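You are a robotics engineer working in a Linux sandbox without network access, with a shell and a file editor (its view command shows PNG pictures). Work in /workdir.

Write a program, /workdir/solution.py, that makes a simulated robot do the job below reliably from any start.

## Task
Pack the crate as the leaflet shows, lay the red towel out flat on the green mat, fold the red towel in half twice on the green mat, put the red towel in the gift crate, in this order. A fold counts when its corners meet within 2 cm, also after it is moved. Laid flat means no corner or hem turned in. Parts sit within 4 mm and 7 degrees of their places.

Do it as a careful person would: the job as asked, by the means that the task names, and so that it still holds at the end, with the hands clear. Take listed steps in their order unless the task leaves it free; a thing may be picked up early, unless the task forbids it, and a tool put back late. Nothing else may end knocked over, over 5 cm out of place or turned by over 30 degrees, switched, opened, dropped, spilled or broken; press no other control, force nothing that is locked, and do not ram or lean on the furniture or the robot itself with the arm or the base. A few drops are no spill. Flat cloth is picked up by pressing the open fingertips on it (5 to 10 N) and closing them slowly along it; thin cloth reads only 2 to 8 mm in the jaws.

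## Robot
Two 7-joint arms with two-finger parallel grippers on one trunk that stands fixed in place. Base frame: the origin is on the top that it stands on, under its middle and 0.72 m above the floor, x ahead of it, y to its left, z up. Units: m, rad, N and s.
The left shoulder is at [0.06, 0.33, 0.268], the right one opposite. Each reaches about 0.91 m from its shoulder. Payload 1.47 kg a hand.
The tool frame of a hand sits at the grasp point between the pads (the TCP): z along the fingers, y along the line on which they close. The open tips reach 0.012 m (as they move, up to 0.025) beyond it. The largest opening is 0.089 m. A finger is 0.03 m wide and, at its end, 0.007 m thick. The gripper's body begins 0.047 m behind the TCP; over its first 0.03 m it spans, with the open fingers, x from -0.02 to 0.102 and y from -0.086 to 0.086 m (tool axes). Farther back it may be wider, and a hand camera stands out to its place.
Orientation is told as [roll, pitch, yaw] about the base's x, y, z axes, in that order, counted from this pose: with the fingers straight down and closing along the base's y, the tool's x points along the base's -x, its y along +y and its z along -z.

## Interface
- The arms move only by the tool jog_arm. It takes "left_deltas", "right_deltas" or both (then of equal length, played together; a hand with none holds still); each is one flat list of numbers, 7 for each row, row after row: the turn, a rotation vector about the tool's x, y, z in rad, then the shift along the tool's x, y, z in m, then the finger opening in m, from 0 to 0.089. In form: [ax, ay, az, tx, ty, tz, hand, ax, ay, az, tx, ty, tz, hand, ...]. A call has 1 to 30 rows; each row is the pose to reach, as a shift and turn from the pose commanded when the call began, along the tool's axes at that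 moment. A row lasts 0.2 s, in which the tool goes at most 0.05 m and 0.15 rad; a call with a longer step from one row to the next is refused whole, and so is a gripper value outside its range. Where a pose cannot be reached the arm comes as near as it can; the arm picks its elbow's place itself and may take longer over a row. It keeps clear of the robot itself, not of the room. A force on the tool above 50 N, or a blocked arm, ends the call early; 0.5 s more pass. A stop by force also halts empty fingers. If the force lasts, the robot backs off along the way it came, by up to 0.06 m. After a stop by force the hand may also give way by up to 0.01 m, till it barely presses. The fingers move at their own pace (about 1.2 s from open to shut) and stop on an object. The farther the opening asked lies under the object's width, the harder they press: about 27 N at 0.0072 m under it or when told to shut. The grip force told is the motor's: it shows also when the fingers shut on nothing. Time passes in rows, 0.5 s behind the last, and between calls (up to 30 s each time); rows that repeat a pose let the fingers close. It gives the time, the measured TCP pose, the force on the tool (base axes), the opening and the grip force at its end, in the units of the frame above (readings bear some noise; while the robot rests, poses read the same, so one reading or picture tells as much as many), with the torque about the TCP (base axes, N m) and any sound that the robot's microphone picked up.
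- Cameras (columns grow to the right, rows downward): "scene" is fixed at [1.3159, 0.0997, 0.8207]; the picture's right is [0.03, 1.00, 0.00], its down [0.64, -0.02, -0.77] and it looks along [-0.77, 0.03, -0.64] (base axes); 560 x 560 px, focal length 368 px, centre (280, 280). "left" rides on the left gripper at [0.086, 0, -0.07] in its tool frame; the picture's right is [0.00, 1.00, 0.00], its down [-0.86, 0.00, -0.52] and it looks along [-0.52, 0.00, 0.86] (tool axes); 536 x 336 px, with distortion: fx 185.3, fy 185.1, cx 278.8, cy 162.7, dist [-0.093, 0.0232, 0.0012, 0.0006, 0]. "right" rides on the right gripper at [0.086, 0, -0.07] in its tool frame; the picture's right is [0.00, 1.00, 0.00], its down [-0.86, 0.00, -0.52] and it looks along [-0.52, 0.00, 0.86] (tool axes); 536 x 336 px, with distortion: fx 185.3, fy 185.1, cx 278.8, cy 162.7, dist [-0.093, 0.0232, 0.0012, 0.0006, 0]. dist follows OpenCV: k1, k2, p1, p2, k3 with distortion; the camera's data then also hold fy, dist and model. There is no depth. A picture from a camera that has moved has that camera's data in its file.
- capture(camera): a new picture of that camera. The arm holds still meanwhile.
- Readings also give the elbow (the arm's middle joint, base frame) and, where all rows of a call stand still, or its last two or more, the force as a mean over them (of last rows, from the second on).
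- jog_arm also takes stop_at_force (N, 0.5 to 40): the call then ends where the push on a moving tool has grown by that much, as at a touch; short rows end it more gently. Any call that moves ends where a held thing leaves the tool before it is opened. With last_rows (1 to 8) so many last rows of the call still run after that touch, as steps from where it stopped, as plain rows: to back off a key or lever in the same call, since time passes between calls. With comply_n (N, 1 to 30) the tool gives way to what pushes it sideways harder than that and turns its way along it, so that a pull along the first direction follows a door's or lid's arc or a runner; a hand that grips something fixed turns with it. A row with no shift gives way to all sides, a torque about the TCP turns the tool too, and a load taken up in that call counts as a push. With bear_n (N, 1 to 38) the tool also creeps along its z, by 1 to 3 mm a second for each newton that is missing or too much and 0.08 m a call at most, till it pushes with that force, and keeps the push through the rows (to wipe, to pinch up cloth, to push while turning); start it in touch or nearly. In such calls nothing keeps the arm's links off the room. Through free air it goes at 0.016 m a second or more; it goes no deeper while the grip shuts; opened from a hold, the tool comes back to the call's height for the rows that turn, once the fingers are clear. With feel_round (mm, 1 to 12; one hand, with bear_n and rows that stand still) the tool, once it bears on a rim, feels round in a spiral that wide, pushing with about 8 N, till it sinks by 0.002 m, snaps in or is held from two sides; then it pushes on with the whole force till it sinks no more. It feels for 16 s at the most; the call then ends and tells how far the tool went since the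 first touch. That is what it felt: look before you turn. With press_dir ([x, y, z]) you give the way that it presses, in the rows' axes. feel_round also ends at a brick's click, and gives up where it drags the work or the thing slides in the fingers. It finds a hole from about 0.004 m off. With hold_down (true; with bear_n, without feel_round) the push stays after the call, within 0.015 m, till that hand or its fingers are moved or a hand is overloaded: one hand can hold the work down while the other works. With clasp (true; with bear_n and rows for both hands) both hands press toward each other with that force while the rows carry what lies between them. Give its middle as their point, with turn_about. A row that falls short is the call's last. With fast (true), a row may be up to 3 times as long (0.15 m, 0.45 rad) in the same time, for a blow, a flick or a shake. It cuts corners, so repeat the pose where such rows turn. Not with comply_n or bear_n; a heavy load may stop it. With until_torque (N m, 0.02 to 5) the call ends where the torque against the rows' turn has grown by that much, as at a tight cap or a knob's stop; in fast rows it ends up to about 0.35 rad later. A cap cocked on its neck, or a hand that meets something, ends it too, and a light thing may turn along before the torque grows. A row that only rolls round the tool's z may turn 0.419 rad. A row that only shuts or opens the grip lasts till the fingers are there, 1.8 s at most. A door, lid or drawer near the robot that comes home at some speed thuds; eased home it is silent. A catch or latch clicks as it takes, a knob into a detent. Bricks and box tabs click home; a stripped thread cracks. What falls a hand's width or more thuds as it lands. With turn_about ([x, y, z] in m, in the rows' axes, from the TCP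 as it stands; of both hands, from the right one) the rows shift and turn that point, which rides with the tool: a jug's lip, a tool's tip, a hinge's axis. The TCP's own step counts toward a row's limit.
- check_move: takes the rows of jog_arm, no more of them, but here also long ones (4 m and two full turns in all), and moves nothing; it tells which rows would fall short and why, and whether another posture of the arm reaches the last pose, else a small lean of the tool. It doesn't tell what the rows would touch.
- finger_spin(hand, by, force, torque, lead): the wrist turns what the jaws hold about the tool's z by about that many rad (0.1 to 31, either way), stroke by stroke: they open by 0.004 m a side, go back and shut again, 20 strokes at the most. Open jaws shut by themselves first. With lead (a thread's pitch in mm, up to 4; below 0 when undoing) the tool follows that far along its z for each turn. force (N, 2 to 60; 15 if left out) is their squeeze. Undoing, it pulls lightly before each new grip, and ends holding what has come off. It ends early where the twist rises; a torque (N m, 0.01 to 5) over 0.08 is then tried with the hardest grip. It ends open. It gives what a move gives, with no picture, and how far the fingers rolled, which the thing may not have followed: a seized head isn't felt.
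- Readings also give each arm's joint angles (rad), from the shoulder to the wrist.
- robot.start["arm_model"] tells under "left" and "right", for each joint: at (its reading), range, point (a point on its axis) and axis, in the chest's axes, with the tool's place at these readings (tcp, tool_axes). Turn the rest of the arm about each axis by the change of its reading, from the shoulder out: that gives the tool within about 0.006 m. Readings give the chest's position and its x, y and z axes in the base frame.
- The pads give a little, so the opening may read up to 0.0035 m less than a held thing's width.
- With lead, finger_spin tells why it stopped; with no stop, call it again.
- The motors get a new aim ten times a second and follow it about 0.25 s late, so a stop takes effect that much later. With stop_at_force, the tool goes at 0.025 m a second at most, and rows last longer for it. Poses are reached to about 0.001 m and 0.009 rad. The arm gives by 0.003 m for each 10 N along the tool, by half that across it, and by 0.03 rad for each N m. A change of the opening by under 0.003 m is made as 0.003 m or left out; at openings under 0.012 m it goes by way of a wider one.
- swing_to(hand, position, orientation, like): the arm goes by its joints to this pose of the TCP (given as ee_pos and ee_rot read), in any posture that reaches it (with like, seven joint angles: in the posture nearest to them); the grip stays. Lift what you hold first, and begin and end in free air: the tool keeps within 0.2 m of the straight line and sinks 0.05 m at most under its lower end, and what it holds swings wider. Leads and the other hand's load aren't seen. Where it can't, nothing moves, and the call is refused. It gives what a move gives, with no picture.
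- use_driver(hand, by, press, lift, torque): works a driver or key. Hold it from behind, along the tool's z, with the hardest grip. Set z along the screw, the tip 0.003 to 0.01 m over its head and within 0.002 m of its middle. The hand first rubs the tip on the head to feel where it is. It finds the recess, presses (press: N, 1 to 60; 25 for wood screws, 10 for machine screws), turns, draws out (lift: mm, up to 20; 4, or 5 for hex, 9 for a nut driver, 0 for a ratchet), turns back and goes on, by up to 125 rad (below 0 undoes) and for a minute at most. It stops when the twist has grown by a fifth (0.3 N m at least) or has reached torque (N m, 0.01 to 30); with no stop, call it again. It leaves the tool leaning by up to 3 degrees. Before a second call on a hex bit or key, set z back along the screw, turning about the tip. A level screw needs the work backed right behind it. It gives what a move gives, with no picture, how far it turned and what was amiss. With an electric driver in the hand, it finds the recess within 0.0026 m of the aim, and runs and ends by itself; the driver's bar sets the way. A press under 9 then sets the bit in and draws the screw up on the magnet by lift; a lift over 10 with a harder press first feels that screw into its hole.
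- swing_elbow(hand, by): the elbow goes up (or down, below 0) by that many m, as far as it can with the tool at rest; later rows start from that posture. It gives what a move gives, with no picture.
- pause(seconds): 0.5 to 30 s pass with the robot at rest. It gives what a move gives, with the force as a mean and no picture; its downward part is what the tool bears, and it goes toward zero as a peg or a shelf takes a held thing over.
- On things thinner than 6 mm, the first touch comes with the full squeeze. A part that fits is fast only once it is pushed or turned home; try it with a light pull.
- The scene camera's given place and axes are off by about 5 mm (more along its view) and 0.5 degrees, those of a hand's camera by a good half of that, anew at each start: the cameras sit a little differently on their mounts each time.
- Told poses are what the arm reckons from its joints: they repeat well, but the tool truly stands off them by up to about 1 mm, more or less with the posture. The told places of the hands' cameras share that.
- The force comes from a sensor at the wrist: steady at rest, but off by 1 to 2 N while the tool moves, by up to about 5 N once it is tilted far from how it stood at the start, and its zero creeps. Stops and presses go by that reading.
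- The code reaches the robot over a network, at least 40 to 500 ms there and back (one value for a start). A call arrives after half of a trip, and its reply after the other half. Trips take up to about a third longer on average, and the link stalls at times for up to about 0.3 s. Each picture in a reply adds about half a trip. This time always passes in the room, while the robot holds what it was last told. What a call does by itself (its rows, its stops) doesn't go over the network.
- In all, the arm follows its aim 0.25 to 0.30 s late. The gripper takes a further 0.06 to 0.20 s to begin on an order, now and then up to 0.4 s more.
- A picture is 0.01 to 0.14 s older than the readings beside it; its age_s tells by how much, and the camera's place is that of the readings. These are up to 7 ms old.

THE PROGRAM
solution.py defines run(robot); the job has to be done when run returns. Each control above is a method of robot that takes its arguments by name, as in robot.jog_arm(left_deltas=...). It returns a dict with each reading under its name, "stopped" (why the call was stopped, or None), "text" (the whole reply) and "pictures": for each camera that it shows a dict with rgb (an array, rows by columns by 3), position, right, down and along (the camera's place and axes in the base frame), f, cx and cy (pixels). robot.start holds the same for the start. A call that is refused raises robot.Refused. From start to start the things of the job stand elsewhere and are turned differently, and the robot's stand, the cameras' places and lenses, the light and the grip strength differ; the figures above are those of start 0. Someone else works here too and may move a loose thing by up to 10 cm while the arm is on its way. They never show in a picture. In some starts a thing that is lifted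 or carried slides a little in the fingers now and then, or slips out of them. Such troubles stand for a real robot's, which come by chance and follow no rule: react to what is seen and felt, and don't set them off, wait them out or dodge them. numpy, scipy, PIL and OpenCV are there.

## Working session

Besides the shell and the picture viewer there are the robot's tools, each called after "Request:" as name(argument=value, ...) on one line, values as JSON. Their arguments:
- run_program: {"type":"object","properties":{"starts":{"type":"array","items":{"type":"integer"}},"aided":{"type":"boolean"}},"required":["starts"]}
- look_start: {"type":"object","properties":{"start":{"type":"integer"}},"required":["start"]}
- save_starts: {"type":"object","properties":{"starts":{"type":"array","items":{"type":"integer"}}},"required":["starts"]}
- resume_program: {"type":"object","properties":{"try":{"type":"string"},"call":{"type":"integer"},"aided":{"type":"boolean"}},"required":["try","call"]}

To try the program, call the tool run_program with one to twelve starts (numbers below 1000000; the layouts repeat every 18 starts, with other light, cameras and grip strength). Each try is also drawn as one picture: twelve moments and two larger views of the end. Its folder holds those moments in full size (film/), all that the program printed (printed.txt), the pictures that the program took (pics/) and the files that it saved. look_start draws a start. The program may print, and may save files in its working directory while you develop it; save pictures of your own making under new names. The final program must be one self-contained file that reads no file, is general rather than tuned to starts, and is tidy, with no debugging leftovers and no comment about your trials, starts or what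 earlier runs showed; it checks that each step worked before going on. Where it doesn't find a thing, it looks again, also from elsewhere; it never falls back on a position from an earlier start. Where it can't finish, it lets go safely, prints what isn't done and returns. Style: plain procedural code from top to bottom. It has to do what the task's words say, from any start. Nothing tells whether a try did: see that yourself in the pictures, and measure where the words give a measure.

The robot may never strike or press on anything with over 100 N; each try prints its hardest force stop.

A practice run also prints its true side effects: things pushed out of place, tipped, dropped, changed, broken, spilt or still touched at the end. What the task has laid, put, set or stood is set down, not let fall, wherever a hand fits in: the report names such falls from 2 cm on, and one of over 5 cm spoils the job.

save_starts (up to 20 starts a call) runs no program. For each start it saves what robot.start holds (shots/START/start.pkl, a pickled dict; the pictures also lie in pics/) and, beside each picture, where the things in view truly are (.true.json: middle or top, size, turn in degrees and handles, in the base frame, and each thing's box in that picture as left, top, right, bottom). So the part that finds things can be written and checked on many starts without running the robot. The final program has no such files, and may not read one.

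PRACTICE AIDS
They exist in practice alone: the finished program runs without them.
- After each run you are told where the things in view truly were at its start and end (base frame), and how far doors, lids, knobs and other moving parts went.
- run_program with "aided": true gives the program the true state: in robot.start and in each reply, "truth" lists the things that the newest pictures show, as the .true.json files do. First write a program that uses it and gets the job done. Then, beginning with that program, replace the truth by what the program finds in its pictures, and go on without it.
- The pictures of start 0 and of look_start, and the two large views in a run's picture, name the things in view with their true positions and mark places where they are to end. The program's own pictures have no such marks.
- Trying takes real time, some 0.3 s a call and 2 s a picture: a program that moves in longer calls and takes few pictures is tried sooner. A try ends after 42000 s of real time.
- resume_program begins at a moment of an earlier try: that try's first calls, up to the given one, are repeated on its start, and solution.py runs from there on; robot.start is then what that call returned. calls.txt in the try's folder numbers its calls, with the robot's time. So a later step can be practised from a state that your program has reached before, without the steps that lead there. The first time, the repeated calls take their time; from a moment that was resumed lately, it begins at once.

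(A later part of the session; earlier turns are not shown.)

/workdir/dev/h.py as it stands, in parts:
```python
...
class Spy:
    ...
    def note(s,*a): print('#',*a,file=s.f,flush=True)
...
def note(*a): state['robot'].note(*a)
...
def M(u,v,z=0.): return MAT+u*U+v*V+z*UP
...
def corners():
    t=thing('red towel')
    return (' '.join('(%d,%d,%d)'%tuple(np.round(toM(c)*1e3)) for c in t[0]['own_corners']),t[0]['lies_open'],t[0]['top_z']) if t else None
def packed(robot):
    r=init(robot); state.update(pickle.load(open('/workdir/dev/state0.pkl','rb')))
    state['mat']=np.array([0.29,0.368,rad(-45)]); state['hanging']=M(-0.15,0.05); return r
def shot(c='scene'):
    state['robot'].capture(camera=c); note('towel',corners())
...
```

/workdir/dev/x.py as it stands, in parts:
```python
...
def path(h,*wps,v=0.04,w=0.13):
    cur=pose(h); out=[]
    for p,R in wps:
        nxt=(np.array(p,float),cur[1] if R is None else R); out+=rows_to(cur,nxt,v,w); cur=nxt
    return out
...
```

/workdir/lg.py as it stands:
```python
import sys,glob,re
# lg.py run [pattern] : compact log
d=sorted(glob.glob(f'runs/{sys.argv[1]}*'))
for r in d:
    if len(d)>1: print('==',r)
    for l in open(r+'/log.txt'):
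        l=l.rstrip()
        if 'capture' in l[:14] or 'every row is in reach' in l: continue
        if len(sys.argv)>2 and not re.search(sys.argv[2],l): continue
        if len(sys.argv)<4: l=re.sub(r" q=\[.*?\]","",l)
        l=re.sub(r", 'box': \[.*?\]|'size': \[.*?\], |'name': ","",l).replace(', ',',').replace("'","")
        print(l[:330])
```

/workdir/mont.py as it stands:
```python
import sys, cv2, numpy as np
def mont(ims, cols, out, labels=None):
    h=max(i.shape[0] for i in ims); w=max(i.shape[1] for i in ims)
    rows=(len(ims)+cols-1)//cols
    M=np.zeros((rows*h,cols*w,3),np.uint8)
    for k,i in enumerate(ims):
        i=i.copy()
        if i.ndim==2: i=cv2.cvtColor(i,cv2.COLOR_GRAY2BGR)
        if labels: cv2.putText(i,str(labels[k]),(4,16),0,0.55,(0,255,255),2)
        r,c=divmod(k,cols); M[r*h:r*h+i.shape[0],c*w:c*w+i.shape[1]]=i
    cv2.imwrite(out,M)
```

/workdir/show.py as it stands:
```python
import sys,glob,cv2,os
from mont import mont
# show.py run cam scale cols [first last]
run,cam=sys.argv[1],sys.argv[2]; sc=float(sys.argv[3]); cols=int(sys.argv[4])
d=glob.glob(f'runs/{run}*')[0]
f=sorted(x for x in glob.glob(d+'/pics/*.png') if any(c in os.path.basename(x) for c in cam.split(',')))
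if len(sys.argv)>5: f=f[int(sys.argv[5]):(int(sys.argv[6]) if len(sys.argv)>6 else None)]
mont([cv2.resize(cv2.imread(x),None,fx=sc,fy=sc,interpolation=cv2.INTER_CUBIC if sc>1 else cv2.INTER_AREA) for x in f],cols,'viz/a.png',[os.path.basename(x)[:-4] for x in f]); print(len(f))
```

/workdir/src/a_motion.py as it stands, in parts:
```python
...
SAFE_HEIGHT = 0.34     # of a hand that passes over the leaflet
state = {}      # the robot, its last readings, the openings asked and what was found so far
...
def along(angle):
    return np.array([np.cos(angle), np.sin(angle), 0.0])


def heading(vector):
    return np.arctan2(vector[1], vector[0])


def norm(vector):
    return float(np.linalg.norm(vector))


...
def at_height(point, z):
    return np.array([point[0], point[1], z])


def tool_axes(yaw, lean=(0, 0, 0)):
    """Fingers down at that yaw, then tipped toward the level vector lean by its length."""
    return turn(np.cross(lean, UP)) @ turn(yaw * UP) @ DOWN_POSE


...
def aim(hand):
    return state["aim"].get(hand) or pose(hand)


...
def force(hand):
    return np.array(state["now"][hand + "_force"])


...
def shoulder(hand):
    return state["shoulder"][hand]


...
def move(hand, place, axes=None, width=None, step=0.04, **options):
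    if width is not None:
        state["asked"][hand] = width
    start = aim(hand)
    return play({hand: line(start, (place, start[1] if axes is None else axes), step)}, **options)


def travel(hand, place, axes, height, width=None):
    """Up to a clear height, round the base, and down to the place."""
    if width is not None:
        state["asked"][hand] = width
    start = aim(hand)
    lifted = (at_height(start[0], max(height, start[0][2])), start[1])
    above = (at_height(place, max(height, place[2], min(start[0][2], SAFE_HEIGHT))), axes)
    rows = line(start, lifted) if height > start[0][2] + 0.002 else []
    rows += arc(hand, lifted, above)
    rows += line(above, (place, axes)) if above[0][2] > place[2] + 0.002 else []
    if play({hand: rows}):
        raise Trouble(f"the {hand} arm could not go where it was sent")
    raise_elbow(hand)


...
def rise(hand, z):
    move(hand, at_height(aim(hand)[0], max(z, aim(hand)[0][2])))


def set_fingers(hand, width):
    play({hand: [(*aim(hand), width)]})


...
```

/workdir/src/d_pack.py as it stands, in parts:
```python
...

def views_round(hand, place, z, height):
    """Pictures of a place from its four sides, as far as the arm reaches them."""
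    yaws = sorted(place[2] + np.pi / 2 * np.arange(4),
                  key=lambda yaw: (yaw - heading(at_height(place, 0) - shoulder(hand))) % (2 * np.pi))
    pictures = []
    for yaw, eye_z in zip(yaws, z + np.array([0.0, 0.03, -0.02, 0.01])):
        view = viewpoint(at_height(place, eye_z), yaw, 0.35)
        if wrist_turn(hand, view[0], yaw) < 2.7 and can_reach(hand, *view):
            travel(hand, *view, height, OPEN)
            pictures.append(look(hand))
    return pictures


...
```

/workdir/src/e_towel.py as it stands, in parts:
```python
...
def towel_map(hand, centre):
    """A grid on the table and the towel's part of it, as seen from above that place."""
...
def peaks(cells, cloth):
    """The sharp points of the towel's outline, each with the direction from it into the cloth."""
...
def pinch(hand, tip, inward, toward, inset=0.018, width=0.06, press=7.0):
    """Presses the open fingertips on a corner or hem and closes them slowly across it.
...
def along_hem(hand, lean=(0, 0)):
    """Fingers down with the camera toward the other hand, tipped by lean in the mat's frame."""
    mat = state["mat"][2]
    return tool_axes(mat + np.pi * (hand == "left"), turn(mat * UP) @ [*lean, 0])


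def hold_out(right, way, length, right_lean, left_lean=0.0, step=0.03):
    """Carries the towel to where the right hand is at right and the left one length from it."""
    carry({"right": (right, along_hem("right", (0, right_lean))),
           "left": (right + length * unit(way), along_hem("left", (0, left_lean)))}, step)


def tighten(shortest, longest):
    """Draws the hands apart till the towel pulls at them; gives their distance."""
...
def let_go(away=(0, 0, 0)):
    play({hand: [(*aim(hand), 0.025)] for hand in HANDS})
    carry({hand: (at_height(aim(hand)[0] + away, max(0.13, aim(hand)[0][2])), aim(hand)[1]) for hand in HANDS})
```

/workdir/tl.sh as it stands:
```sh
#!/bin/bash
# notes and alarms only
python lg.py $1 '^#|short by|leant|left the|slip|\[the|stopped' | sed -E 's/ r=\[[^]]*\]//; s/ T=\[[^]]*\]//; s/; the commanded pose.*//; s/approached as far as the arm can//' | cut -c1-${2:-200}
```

View /workdir/viz/a.png

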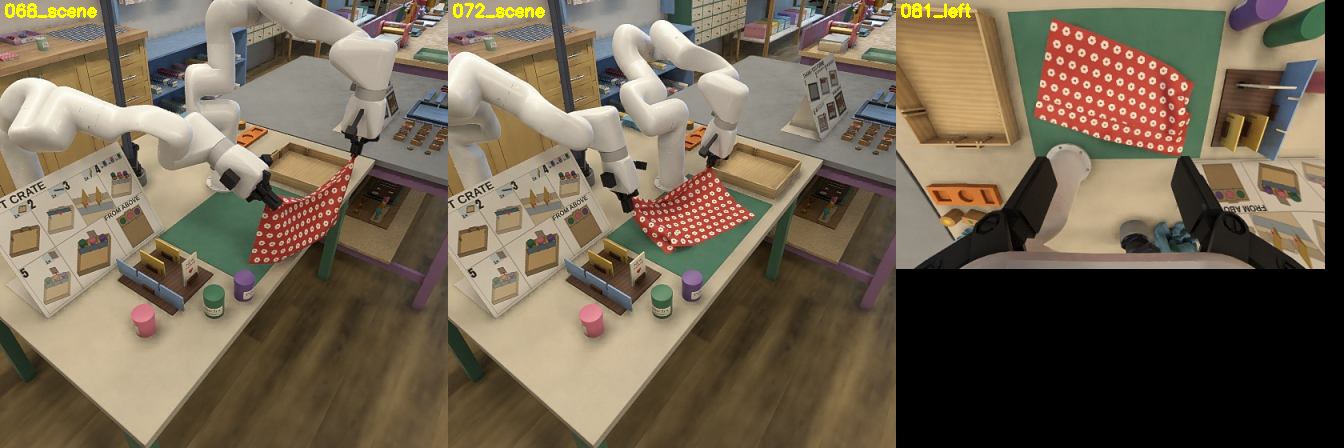

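```bash
cd /workdir && tail -14 runs/033_start4/calls.txt | cut -c1-150 && python - <<'E'
import re
s=open('src/a_motion.py').read()
s=s.replace("above = (at_height(place, max(height, place[2], min(start[0][2], SAFE_HEIGHT))), axes)","above = (at_height(place, max(height, place[2])), axes)")
open('src/a_motion.py','w').write(s)
s=open('src/d_pack.py').read()
s=s.replace('''def views_round(''','''def stand_by(hand):
    """Waits beside the mat, past the leaflet, from where the hand can go down on a straight way."""
    bearing = heading(at_height(state["mat"], 0) - shoulder(hand)) + (0.4 if hand == "left" else -0.4)
    place = at_height(shoulder(hand) + 0.5 * along(bearing), SAFE_HEIGHT)
    travel(hand, place, tool_axes(bearing + np.pi), min(aim(hand)[0][2] + 0.1, SAFE_HEIGHT))


def views_round(''')
open('src/d_pack.py','w').write(s)
E
```

```text
52 122.2 s jog_arm
53 122.5 s capture
54 124.0 s jog_arm
55 125.0 s jog_arm
56 131.4 s jog_arm
57 133.2 s swing_elbow
58 137.2 s jog_arm
59 138.7 s swing_elbow
60 139.0 s capture
61 143.0 s jog_arm
62 145.0 s jog_arm
63 151.2 s jog_arm
64 152.2 s jog_arm
65 157.7 s jog_arm
```

```bash
cd /workdir && cat > solution.py <<'E'
import sys; sys.path.insert(0,'/workdir')
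from dev.h import *
@guarded
def run(robot):
    r=packed(robot); state['mount']['left'][:]=0; state['gains']={h:np.ones(3) for h in HANDS}
    stand_by('right')
    cells,cloth=towel_map('left',M(0.0,0.04)); note('first',corners())
    P=peaks(cells,cloth); note([mm(p[0]) for p in P])
    a=max(P,key=lambda p:p[0]@(V-0.6*U)); b=max(P,key=lambda p:p[0]@(V+0.6*U))
    pinch('left',*b,-U); pinch('right',*a,U); shot('left'); shot('right')
    D=norm(aim('left')[0]-aim('right')[0])
    hold_out(M(-0.16,0.05,0.34),U+0.1*V,0.33,0.8)
    D=tighten(0.33,0.39); shot()
    hold_out(M(-0.16,0.2,0.35),U+0.1*V,D,1.15); hold_out(M(-0.16,0.2,0.28),U+0.1*V,D,1.15); shot()
    hold_out(M(-0.16,-0.03,0.06),U,D,0.3,-0.25,step=0.02); shot()
    hold_out(M(-0.16,-0.075,0.035),U,D,0.1,-0.35,step=0.01); shot()
    let_go(); stand_by('right'); cells,cloth=towel_map('left',M(0.0,0.04)); note('end',corners()); note([mm(p[0]) for p in peaks(cells,cloth)])
E
```

```text
(no output)
```

Request:
resume_program(try="033_start4", call=59, aided=true)

```text
start 4: the program ran to its end; ended at 197 s after 29 calls; force stops 0; side effects: none; picture: runs/034_start4/film.png
truly, at the start (base frame, m): long divider middle [0.544, 0.056, 0.031], turned -135.0 degrees; short divider middle [0.47, 0.067, 0.031], turned -135.0 degrees; short divider middle [0.428, 0.11, 0.031], turned -135.0 degrees; greeting board middle [0.527, 0.166, 0.049], turned 135.0 degrees; tea tin middle [0.633, 0.214, 0.035], turned 68.0 degrees; candle tin middle [0.66, 0.045, 0.031], turned -8.0 degrees; cocoa tin middle [0.594, 0.297, 0.033], turned 142.0 degrees; red towel middle [0.341, 0.31, 0.024], its own corners [[0.371, 0.285, 0.006], [0.25, 0.334, 0.004], [0.396, 0.256, 0.041], [0.481, 0.24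, 0.004]], 23% lying open; green mat top [0.29, 0.368, 0.003], turned 135.0 degrees; gift crate top [0.064, 0.686, 0.005], turned 135.0 degrees; gift crate leaflet middle [0.378, -0.112, 0.133], turned 135.0 degrees
truly, at the end (base frame, m): long divider middle [0.544, 0.056, 0.031], turned -135.0 degrees; short divider middle [0.47, 0.067, 0.031], turned -135.0 degrees; short divider middle [0.428, 0.11, 0.031], turned -135.0 degrees; greeting board middle [0.527, 0.166, 0.049], turned 135.0 degrees; tea tin middle [0.633, 0.214, 0.035], turned 68.0 degrees; candle tin middle [0.66, 0.045, 0.031], turned -8.0 degrees; cocoa tin middle [0.594, 0.297, 0.033], turned 142.0 degrees; red towel middle [0.312, 0.375, 0.005], its own corners [[0.266, 0.609, 0.004], [0.545, 0.329, 0.004], [0.34, 0.161, 0.022], [0.115, 0.422, 0.027]], 95% lying open; green mat top [0.29, 0.368, 0.003], turned 135.0 degrees; gift crate top [0.064, 0.686, 0.005], turned 135.0 degrees; gift crate middle [0.032, 0.654, 0.021], turned 135.0 degrees; gift crate leaflet middle [0.378, -0.112, 0.133], turned 135.0 degrees; square stamp middle [-0.29, 0.375, 0.016], turned -33.0 degrees
```

```bash
cd /workdir && ./tl.sh 034; python show.py 034 scene,left,right 0.8 3
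```

```text
# first ((188,-8,3) (-177,-100,2) (-180,26,1) (134,158,1),0.74,0.04)
# [(214,-52,2),(-171,-151,2),(141,162,2),(-175,29,2)]
# pinched left (141,162,2) 0.002 27.6
# pinched right (-175,29,2) 0.0116 25.4
# towel ((198,17,3) (-170,-85,3) (-158,24,10) (130,154,13),0.71,0.042)
# towel ((198,17,3) (-170,-85,3) (-158,24,10) (130,154,13),0.71,0.042)
# taut 0.342 3.707959060728639
# towel ((195,83,83) (-196,60,75) (-148,72,315) (170,92,306),0.12,0.337)
# towel ((183,224,24) (-208,228,24) (-153,227,266) (163,241,246),0.14,0.279)
# towel ((188,198,-2) (-199,184,-1) (-155,-19,27) (162,-29,21),0.84,0.057)
# towel ((188,154,1) (-208,153,1) (-156,-69,2) (163,-72,8),0.86,0.034)
29 jog_a t=197.0 (2) l n=16 p=[0.1132,0.4389,0.1574] F=[2.2,5.5,-6.9] w=0.0805 g=0.1  [stops so far: 1,"stopped in row 3 (left hand): the arm was blocked (arm near the robots body)
# FAILED Trouble(the left arm could not go where it was sent) [(run,17),(towel_map,881),(travel,188)]
7
```

View /workdir/viz/a.png

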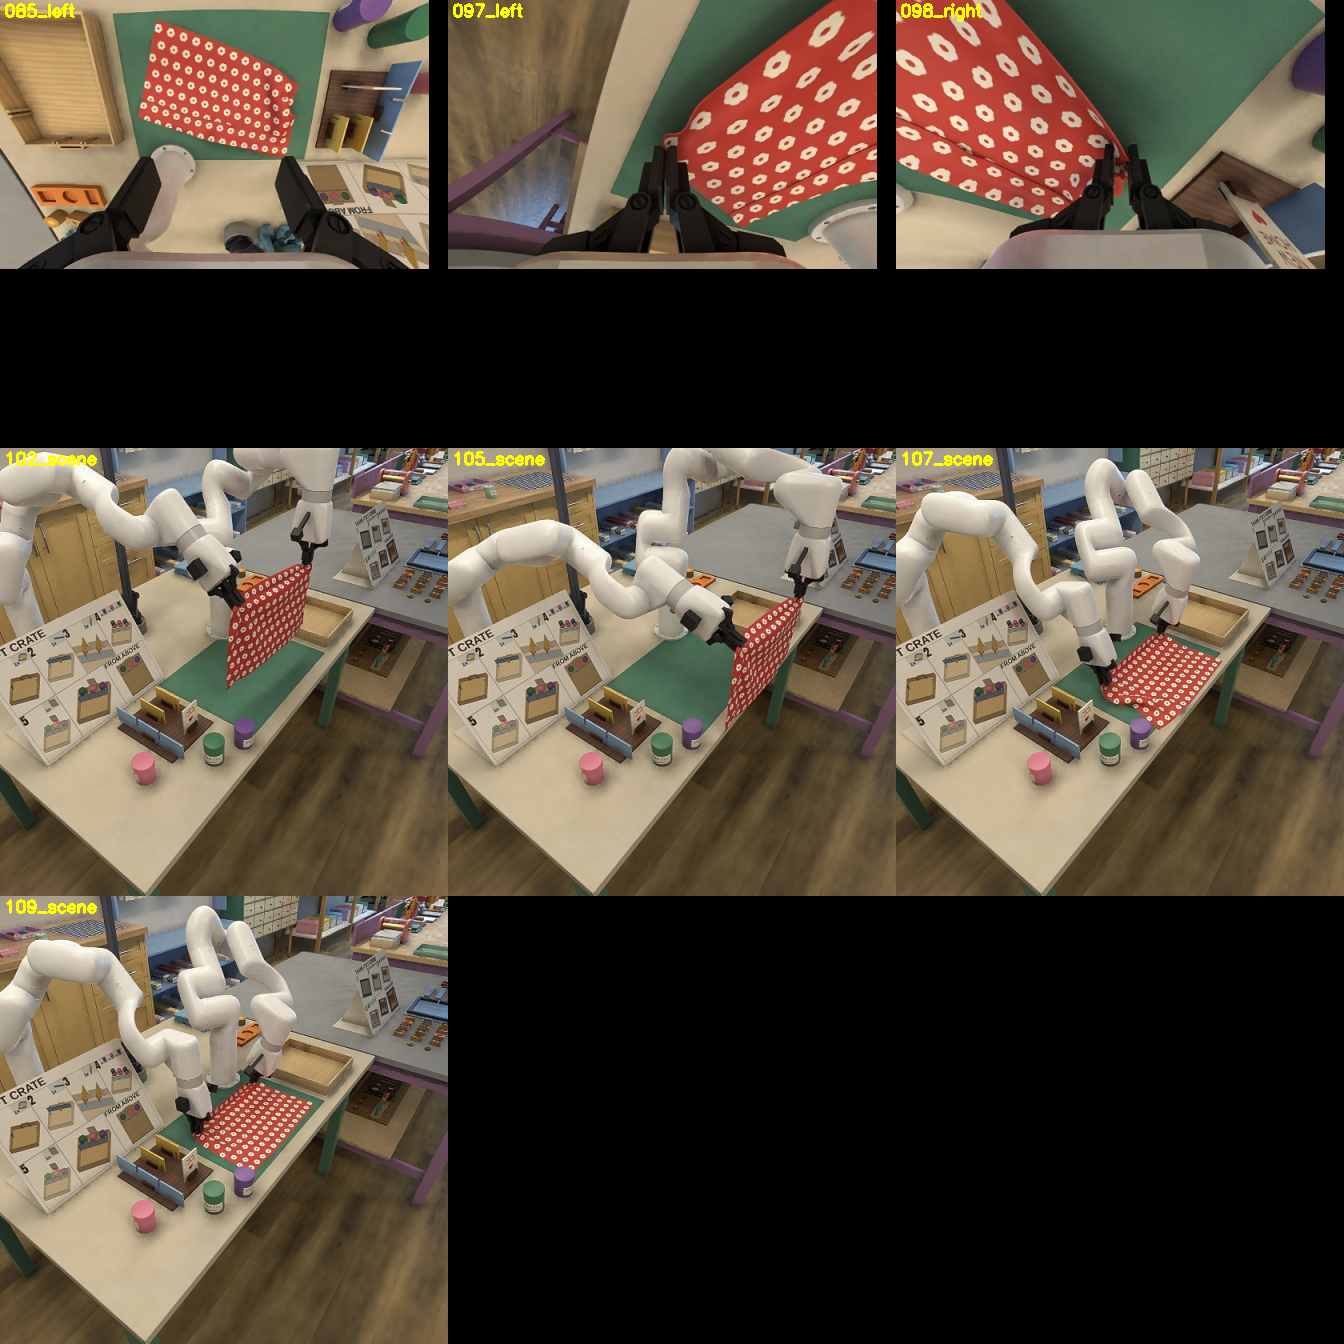

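```bash
cd /workdir && python lg.py 034 . q | tail -12 | cut -c1-420; tail -8 runs/034_start4/calls.txt; ls runs/034_start4/film
```

```text
22 jog_a t=184.1 (18) r n=18 p=[0.3797,0.2335,0.0582] r=[0.302,-0.005,-0.777] F=[-5.5,5.9,0.0] T=[0.07,0.16,-0.01] w=0.0112 g=24.5 q=[-1.72,-0.68,2.75,1.76,0.3,0.47,-1.47]
# towel ((188,198,-2) (-199,184,-1) (-155,-19,27) (162,-29,21),0.84,0.057)
24 jog_a t=186.5 (9) l n=6 p=[0.115,0.4369,0.0375] r=[0.345,0.014,2.365] F=[5.3,-5.2,3.7] T=[-0.27,-0.2,0.03] w=0.002 g=28.0 q=[-0.29,-0.86,-1.03,3.1,-0.83,1.19,-1.2]
24 jog_a t=186.5 (9) r n=6 p=[0.349,0.2018,0.0348] r=[0.104,-0.007,-0.777] F=[-5.2,6.4,0.8] T=[0.1,0.1,-0.05] w=0.0116 g=24.4 q=[-1.68,-0.69,2.71,1.75,0.37,0.68,-1.51]
# towel ((188,154,1) (-208,153,1) (-156,-69,2) (163,-72,8),0.86,0.034)
26 jog_a t=189.8 (11) l n=1 p=[0.1168,0.4354,0.039] r=[0.346,0.026,2.367] F=[0.4,0.2,0.0] T=[-0.05,0.05,-0.03] w=0.0251 g=0.0 q=[-0.29,-0.87,-1.03,3.1,-0.82,1.2,-1.2]
26 jog_a t=189.8 (11) r n=1 p=[0.3467,0.2031,0.0368] r=[0.112,-0.003,-0.768] F=[0.0,0.0,0.1] T=[-0.01,0.02,-0.01] w=0.0251 g=0.0 q=[-1.67,-0.68,2.71,1.76,0.37,0.67,-1.52]
27 jog_a t=191.4 (4) l n=4 p=[0.113,0.4383,0.1287] r=[0.346,-0.002,2.361] F=[0.4,0.0,-0.2] T=[-0.02,0.05,-0.03] w=0.0251 g=0.0 q=[-0.31,-1.16,-0.7,2.98,-0.54,1.61,-1.21]
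27 jog_a t=191.4 (4) r n=4 p=[0.3527,0.1984,0.1248] r=[0.099,-0.011,-0.789] F=[0.1,0.0,0.1] T=[0.0,0.03,-0.01] w=0.0251 g=0.0 q=[-1.61,-0.55,2.6,1.71,0.3,0.88,-1.47]
28 jog_a t=195.3 (3) r n=15 p=[0.39,0.0456,0.337] r=[0.004,-0.002,-2.297] F=[0.0,0.2,0.2] T=[-0.04,0.01,-0.01] w=0.0251 g=0.1 q=[-1.4,-0.12,2.19,1.64,0.1,1.43,-0.07]
29 jog_a t=197.0 (2) l n=16 p=[0.1132,0.4389,0.1574] r=[0.337,0.003,2.356] F=[2.2,5.5,-6.9] T=[-0.15,-0.1,-0.15] w=0.0805 g=0.1 q=[-0.1,-1.34,-0.76,2.9,-0.57,1.81,-1.04]  [stops so far: 1,"stopped in row 3 (left hand): the arm was blocked (arm near the robots body); the commanded pose is now the measured one"]
# FAILED Trouble(the left arm could not go where it was sent) [(run,17),(towel_map,881),(travel,188)]
81 184.1 s jog_arm
82 184.3 s capture
83 186.5 s jog_arm
84 186.7 s capture
85 189.8 s jog_arm
86 191.4 s jog_arm
87 195.3 s jog_arm
88 197.0 s jog_arm
00_103s.png
01_108s.png
02_122s.png
03_131s.png
04_139s.png
05_148s.png
06_168s.png
07_175s.png
08_180s.png
09_184s.png
10_197s.png
11_197s.png
```

View /workdir/runs/034_start4/film.png

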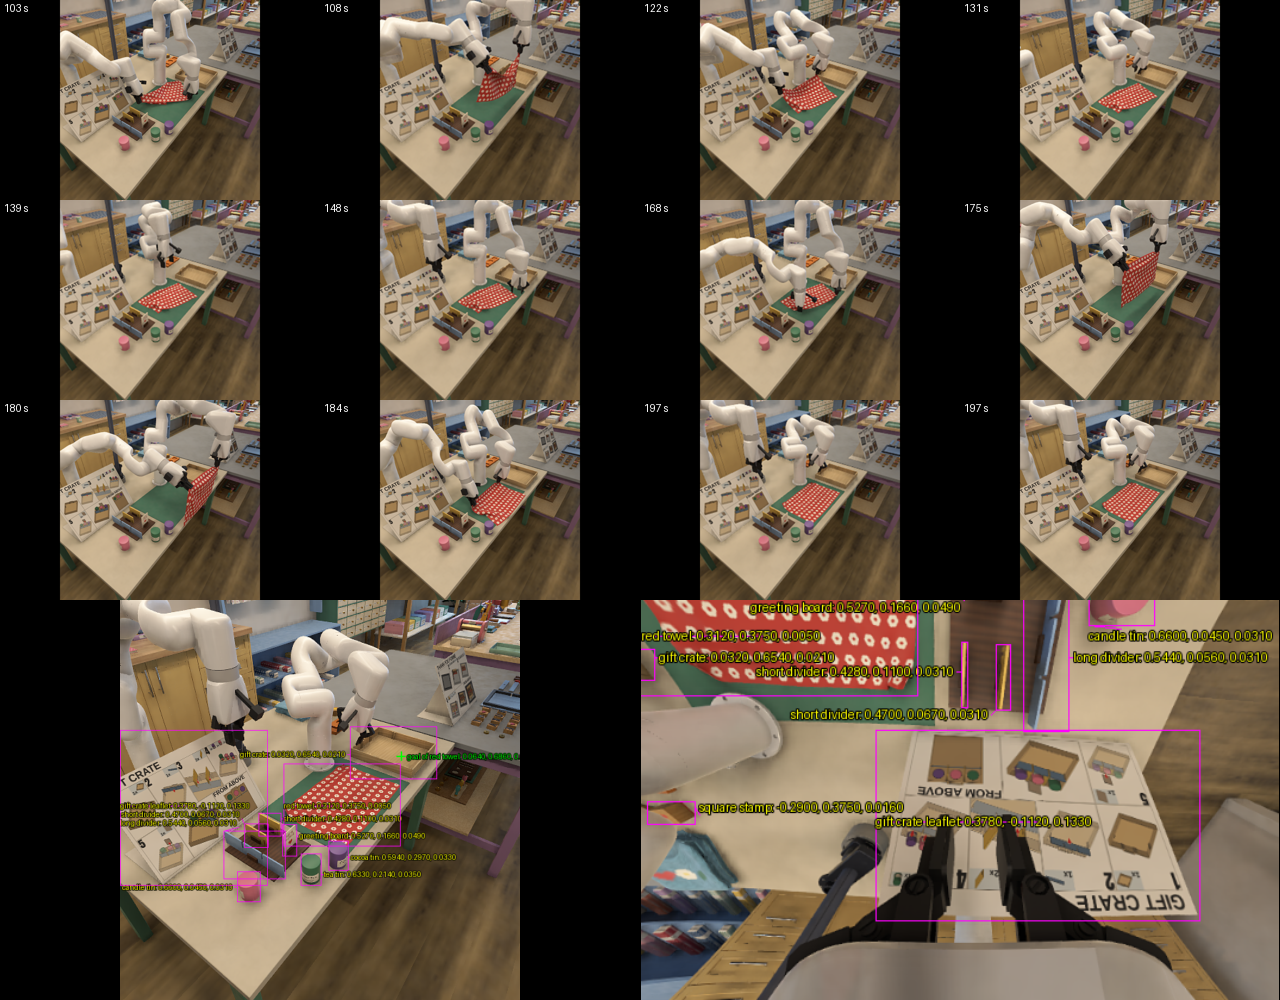

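```bash
cd /workdir && cat > solution.py <<'E'
import sys; sys.path.insert(0,'/workdir')
from dev.h import *
@guarded
def run(robot):
    r=packed(robot); state['mount']['left'][:]=0; state['gains']={h:np.ones(3) for h in HANDS}
    move('left',M(0.17,0.04,0.14))
    cells,cloth=towel_map('left',M(0.0,0.04)); note('first',corners())
    P=peaks(cells,cloth); note([mm(p[0]) for p in P])
    r.pause(seconds=10); shot('left')
    travel('left',M(0.14,0.03,0.05),tool_axes(rad(45),-0.4*V),0.12,OPEN); shot('left')
    travel('right',M(-0.14,-0.2,0.1),tool_axes(rad(45+180)),0.12,OPEN); shot('right')
E
```

```text
(no output)
```

Request:
resume_program(try="034_start4", call=87, aided=true)

```text
start 4: the program ran to its end; ended at 225 s after 10 calls; force stops 0; side effects: none; picture: runs/035_start4/film.png
truly, at the start (base frame, m): long divider middle [0.544, 0.056, 0.031], turned -135.0 degrees; short divider middle [0.47, 0.067, 0.031], turned -135.0 degrees; short divider middle [0.428, 0.11, 0.031], turned -135.0 degrees; greeting board middle [0.527, 0.166, 0.049], turned 135.0 degrees; tea tin middle [0.633, 0.214, 0.035], turned 68.0 degrees; candle tin middle [0.66, 0.045, 0.031], turned -8.0 degrees; cocoa tin middle [0.594, 0.297, 0.033], turned 142.0 degrees; red towel middle [0.341, 0.31, 0.024], its own corners [[0.371, 0.285, 0.006], [0.25, 0.334, 0.004], [0.396, 0.256, 0.041], [0.481, 0.24, 0.004]], 23% lying open; green mat top [0.29, 0.368, 0.003], turned 135.0 degrees; gift crate top [0.064, 0.686, 0.005], turned 135.0 degrees; gift crate leaflet middle [0.378, -0.112, 0.133], turned 135.0 degrees
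truly, at the end (base frame, m): long divider middle [0.544, 0.056, 0.031], turned -135.0 degrees; short divider middle [0.47, 0.067, 0.031], turned -135.0 degrees; short divider middle [0.428, 0.11, 0.031], turned -135.0 degrees; greeting board middle [0.527, 0.166, 0.049], turned 135.0 degrees; tea tin middle [0.633, 0.214, 0.035], turned 68.0 degrees; candle tin middle [0.66, 0.045, 0.031], turned -8.0 degrees; cocoa tin middle [0.594, 0.297, 0.033], turned 142.0 degrees; red towel middle [0.312, 0.375, 0.005], its own corners [[0.266, 0.609, 0.004], [0.545, 0.329, 0.004], [0.34, 0.161, 0.022], [0.115, 0.422, 0.027]], 95% lying open; green mat top [0.29, 0.368, 0.003], turned 135.0 degrees; gift crate top [0.064, 0.686, 0.005], turned 135.0 degrees; gift crate middle [0.032, 0.654, 0.021], turned 135.0 degrees; gift crate leaflet middle [0.378, -0.112, 0.133], turned 135.0 degrees; blue t-shirt middle [0.058, -0.149, 0.035], its own corners (two of the hem, then the upper outer ends) [[0.03, -0.185, 0.003], [0.064, -0.161, 0.001], [0.142, -0.167, 0.001], [-0.028, -0.091, 0.001]], the middle of its top edge [0.086, -0.101, 0.007], 21% lying open
```

```bash
cd /workdir && ./tl.sh 035; python show.py 035 left,right 1.25 2
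```

```text
# first ((187,153,1) (-208,153,1) (-182,-111,19) (162,-86,24),0.95,0.027)
# [(191,160,2),(-185,-114,2),(-204,156,2)]
# towel ((187,153,1) (-208,153,1) (-182,-111,19) (162,-86,24),0.95,0.027)
# towel ((187,153,1) (-208,153,1) (-182,-111,19) (162,-86,24),0.95,0.027)
# towel ((187,153,1) (-208,153,1) (-182,-111,19) (162,-86,24),0.95,0.027)
4
```

View /workdir/viz/a.png

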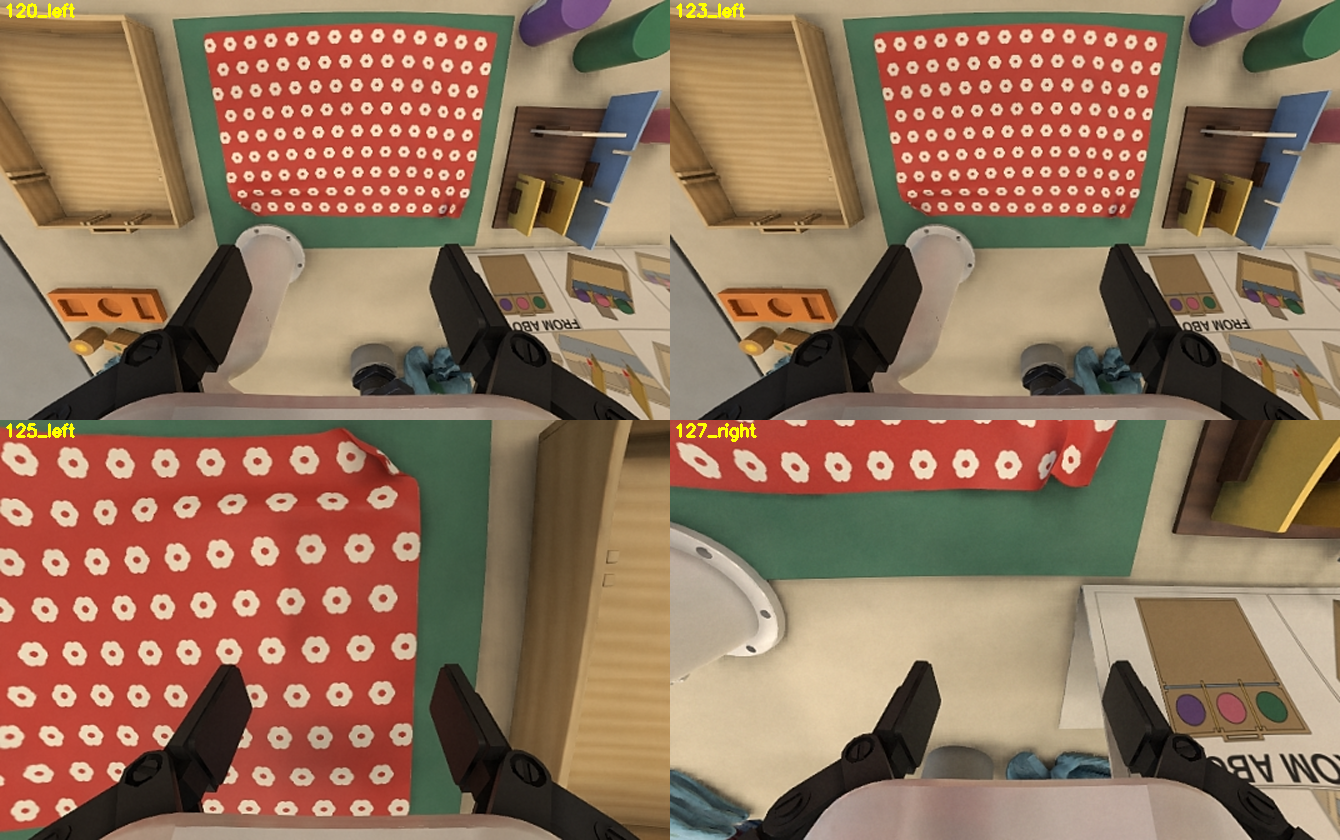

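```bash
cd /workdir && cat > solution.py <<'E'
import sys; sys.path.insert(0,'/workdir')
from dev.h import *
def stroke(hand,a,b,axes,gap):
    off=-0.025*axes[:,2]+(gap+0.007*abs(axes[2,1])+0.015*abs(axes[2,0]))*UP
    move(hand,a+off+0.05*UP,axes,0.0); move(hand,a+off,step=0.015)
    move(hand,b+off,step=0.01); note('F',force(hand)); move(hand,b+off-0.04*axes[:,2]); shot(hand)
@guarded
def run(robot):
    r=packed(robot); state['mount']['left'][:]=0; state['gains']={h:np.ones(3) for h in HANDS}
    travel('left',M(0.14,0.03,0.15),along_hem('left',(0,-0.3)),0.12,0.0)
    stroke('left',M(0.13,-0.05),M(0.21,-0.115),along_hem('left',(0.1,-0.6)),0.005)
    move('left',M(0.17,0.04,0.14))
    travel('right',M(-0.14,-0.05,0.1),along_hem('right'),0.12,0.0)
    stroke('right',M(-0.14,-0.06),M(-0.215,-0.135),along_hem('right'),0.005)
    stand_by('right')
    cells,cloth=towel_map('left',M(0.0,0.04)); note('end',corners())
E
```

```text
(no output)
```

Request:
resume_program(try="035_start4", call=91, aided=true)

```text
start 4: the program ran to its end; ended at 241 s after 18 calls; force stops 0; side effects: none; picture: runs/036_start4/film.png
truly, at the start (base frame, m): long divider middle [0.544, 0.056, 0.031], turned -135.0 degrees; short divider middle [0.47, 0.067, 0.031], turned -135.0 degrees; short divider middle [0.428, 0.11, 0.031], turned -135.0 degrees; greeting board middle [0.527, 0.166, 0.049], turned 135.0 degrees; tea tin middle [0.633, 0.214, 0.035], turned 68.0 degrees; candle tin middle [0.66, 0.045, 0.031], turned -8.0 degrees; cocoa tin middle [0.594, 0.297, 0.033], turned 142.0 degrees; red towel middle [0.341, 0.31, 0.024], its own corners [[0.371, 0.285, 0.006], [0.25, 0.334, 0.004], [0.396, 0.256, 0.041], [0.481, 0.24, 0.004]], 23%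 lying open; green mat top [0.29, 0.368, 0.003], turned 135.0 degrees; gift crate top [0.064, 0.686, 0.005], turned 135.0 degrees; gift crate leaflet middle [0.378, -0.112, 0.133], turned 135.0 degrees
truly, at the end (base frame, m): long divider middle [0.544, 0.056, 0.031], turned -135.0 degrees; short divider middle [0.47, 0.067, 0.031], turned -135.0 degrees; short divider middle [0.428, 0.11, 0.031], turned -135.0 degrees; greeting board middle [0.527, 0.166, 0.049], turned 135.0 degrees; tea tin middle [0.633, 0.214, 0.035], turned 68.0 degrees; candle tin middle [0.66, 0.045, 0.031], turned -8.0 degrees; cocoa tin middle [0.594, 0.297, 0.033], turned 142.0 degrees; red towel middle [0.312, 0.375, 0.004], its own corners [[0.266, 0.609, 0.004], [0.545, 0.329, 0.004], [0.35, 0.137, 0.011], [0.102, 0.416, 0.028]], 98% lying open; green mat top [0.29, 0.368, 0.003], turned 135.0 degrees; gift crate top [0.064, 0.686, 0.005], turned 135.0 degrees; gift crate leaflet middle [0.378, -0.112, 0.133], turned 135.0 degrees
```

```bash
cd /workdir && ./tl.sh 036; python lg.py 036 'jog' q | sed -n 2,6p | cut -c1-250; python show.py 036 left,right 1.0 3
```

```text
# F [0.4 0.  0.1]
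# towel ((187,153,1) (-208,153,1) (-182,-111,19) (167,-99,25),0.96,0.028)
# F [0.  0.2 0.1]
# towel ((187,153,1) (-208,153,1) (-206,-121,8) (167,-99,25),0.98,0.028)
# end ((187,153,1) (-208,153,1) (-206,-121,8) (167,-99,25),0.98,0.028)
3 jog_a t=210.8 (1) l n=3 p=[0.1708,0.4364,0.0845] r=[0.599,0.096,2.384] F=[0.6,0.0,0.2] T=[0.01,0.05,-0.06] w=0.0 g=22.2 q=[-0.42,-0.31,-0.45,2.8,-0.06,1.22,-1.56]
4 jog_a t=212.4 (2) l n=4 p=[0.1714,0.4363,0.0334] r=[0.597,0.096,2.382] F=[0.2,-0.2,0.2] T=[0.03,0.0,-0.05] w=0.0 g=22.5 q=[-0.38,-0.1,-0.47,2.83,0.02,1.0,-1.64]
5 jog_a t=215.4 (6) l n=11 p=[0.0684,0.4463,0.0341] r=[0.595,0.098,2.384] F=[0.4,0.0,0.1] T=[0.0,0.04,-0.06] w=0.0 g=22.6 q=[-0.67,-0.29,-0.63,2.98,-0.38,1.04,-1.72]
6 jog_a t=216.6 (1) l n=2 p=[0.0822,0.4651,0.0663] r=[0.595,0.096,2.383] F=[0.1,-0.1,-0.2] T=[-0.01,0.0,-0.04] w=0.0 g=23.2 q=[-0.65,-0.36,-0.59,2.89,-0.34,1.19,-1.71]
8 jog_a t=219.5 (2) l n=4 p=[0.1974,0.5172,0.1426] r=[0.6,0.096,2.389] F=[0.3,0.1,0.1] T=[-0.01,0.02,-0.04] w=0.0 g=22.5 q=[-0.45,-0.17,-0.49,2.48,-0.05,1.43,-1.66]
4
```

View /workdir/viz/a.png

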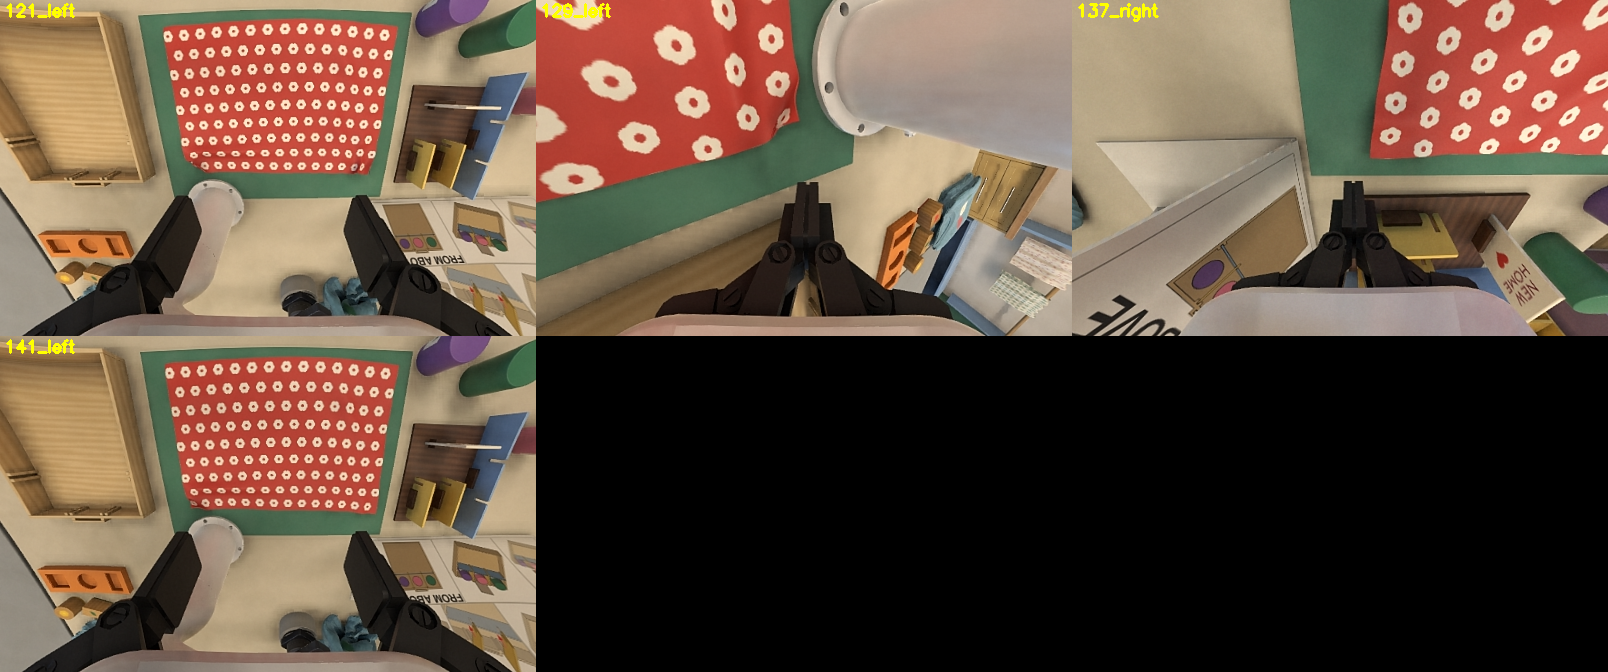

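```bash
cd /workdir && tail -2 runs/036_start4/calls.txt && cat >> dev/h.py <<'E'
def stroke(hand,a,b,axes,gap):
    off=-0.025*axes[:,2]+(gap+0.007*abs(axes[2,1])+0.015*abs(axes[2,0]))*UP
    move(hand,a+off+0.05*UP,axes,0.0); move(hand,a+off,step=0.015)
    move(hand,b+off,step=0.01); move(hand,b+off-0.04*axes[:,2]); shot(hand)
def resumed(robot):
    r=packed(robot); state['mount']['left'][:]=0; state['gains']={h:np.ones(3) for h in HANDS}; return r
E
cat > solution.py <<'E'
import sys; sys.path.insert(0,'/workdir')
from dev.h import *
@guarded
def run(robot):
    r=resumed(robot)
    travel('left',M(0.14,0.03,0.15),along_hem('left',(0,-0.3)),0.12,0.0)
    stroke('left',M(0.13,-0.064),M(0.195,-0.129),along_hem('left',(0.1,-0.7)),0.004)
    move('left',M(0.17,0.04,0.14))
    cells,cloth=towel_map('left',M(0.0,0.04)); note('flat',corners())
    pinch('left',M(0.187,0.016),-U,V,inset=0.015); shot('left')
    move('left',M(0.03,0.016,0.15),step=0.02); shot()
    move('left',M(-0.1,0.016,0.11),step=0.02); shot()
    move('left',M(-0.185,0.016,0.04),step=0.02); shot()
    set_fingers('left',0.025); move('left',M(-0.225,0.016,0.038),step=0.01); rise('left',0.15)
    cells,cloth=towel_map('left',M(-0.1,0.02)); note('end',corners())
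E
```

```text
108 240.5 s swing_elbow
109 240.8 s capture
```

Request:
resume_program(try="036_start4", call=109, aided=true)

```text
start 4: the program ran to its end; ended at 297 s after 29 calls; force stops 0; side effects: none; picture: runs/037_start4/film.png
truly, at the start (base frame, m): long divider middle [0.544, 0.056, 0.031], turned -135.0 degrees; short divider middle [0.47, 0.067, 0.031], turned -135.0 degrees; short divider middle [0.428, 0.11, 0.031], turned -135.0 degrees; greeting board middle [0.527, 0.166, 0.049], turned 135.0 degrees; tea tin middle [0.633, 0.214, 0.035], turned 68.0 degrees; candle tin middle [0.66, 0.045, 0.031], turned -8.0 degrees; cocoa tin middle [0.594, 0.297, 0.033], turned 142.0 degrees; red towel middle [0.341, 0.31, 0.024], its own corners [[0.371, 0.285, 0.006], [0.25, 0.334, 0.004], [0.396, 0.256, 0.041], [0.481, 0.24, 0.004]], 23% lying open; green mat top [0.29, 0.368, 0.003], turned 135.0 degrees; gift crate top [0.064, 0.686, 0.005], turned 135.0 degrees; gift crate leaflet middle [0.378, -0.112, 0.133], turned 135.0 degrees
truly, at the end (base frame, m): long divider middle [0.544, 0.056, 0.031], turned -135.0 degrees; short divider middle [0.47, 0.067, 0.031], turned -135.0 degrees; short divider middle [0.428, 0.11, 0.031], turned -135.0 degrees; greeting board middle [0.527, 0.166, 0.049], turned 135.0 degrees; tea tin middle [0.633, 0.214, 0.035], turned 68.0 degrees; candle tin middle [0.66, 0.045, 0.031], turned -8.0 degrees; cocoa tin middle [0.594, 0.297, 0.033], turned 142.0 degrees; red towel middle [0.384, 0.309, 0.007], its own corners [[0.55, 0.324, 0.008], [0.535, 0.337, 0.004], [0.344, 0.148, 0.011], [0.4, 0.295, 0.006]], 49% lying open; green mat top [0.29, 0.368, 0.003], turned 135.0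 degrees; gift crate top [0.064, 0.686, 0.005], turned 135.0 degrees; gift crate leaflet middle [0.378, -0.112, 0.133], turned 135.0 degrees
```

```bash
cd /workdir && ./tl.sh 037; python show.py 037 left,right,scene 0.8 4 1
```

```text
# towel ((187,153,1) (-208,153,1) (-206,-121,8) (173,-114,19),0.98,0.022)
# flat ((187,153,1) (-208,153,1) (-206,-121,8) (173,-114,19),0.98,0.022)
# pinched left (187,16,0) 0.0023 27.6
# towel ((202,146,1) (-195,151,1) (-194,-117,8) (187,-107,16),0.94,0.038)
# towel ((65,33,45) (-195,151,1) (-194,-117,8) (68,18,62),0.66,0.141)
# towel ((-58,44,6) (-195,151,1) (-194,-117,8) (-78,23,30),0.49,0.104)
# towel ((-107,122,11) (-195,151,1) (-194,-117,8) (-129,21,17),0.45,0.034)
# end ((-215,153,5) (-195,151,1) (-194,-117,8) (-129,26,3),0.49,0.039)
7
```

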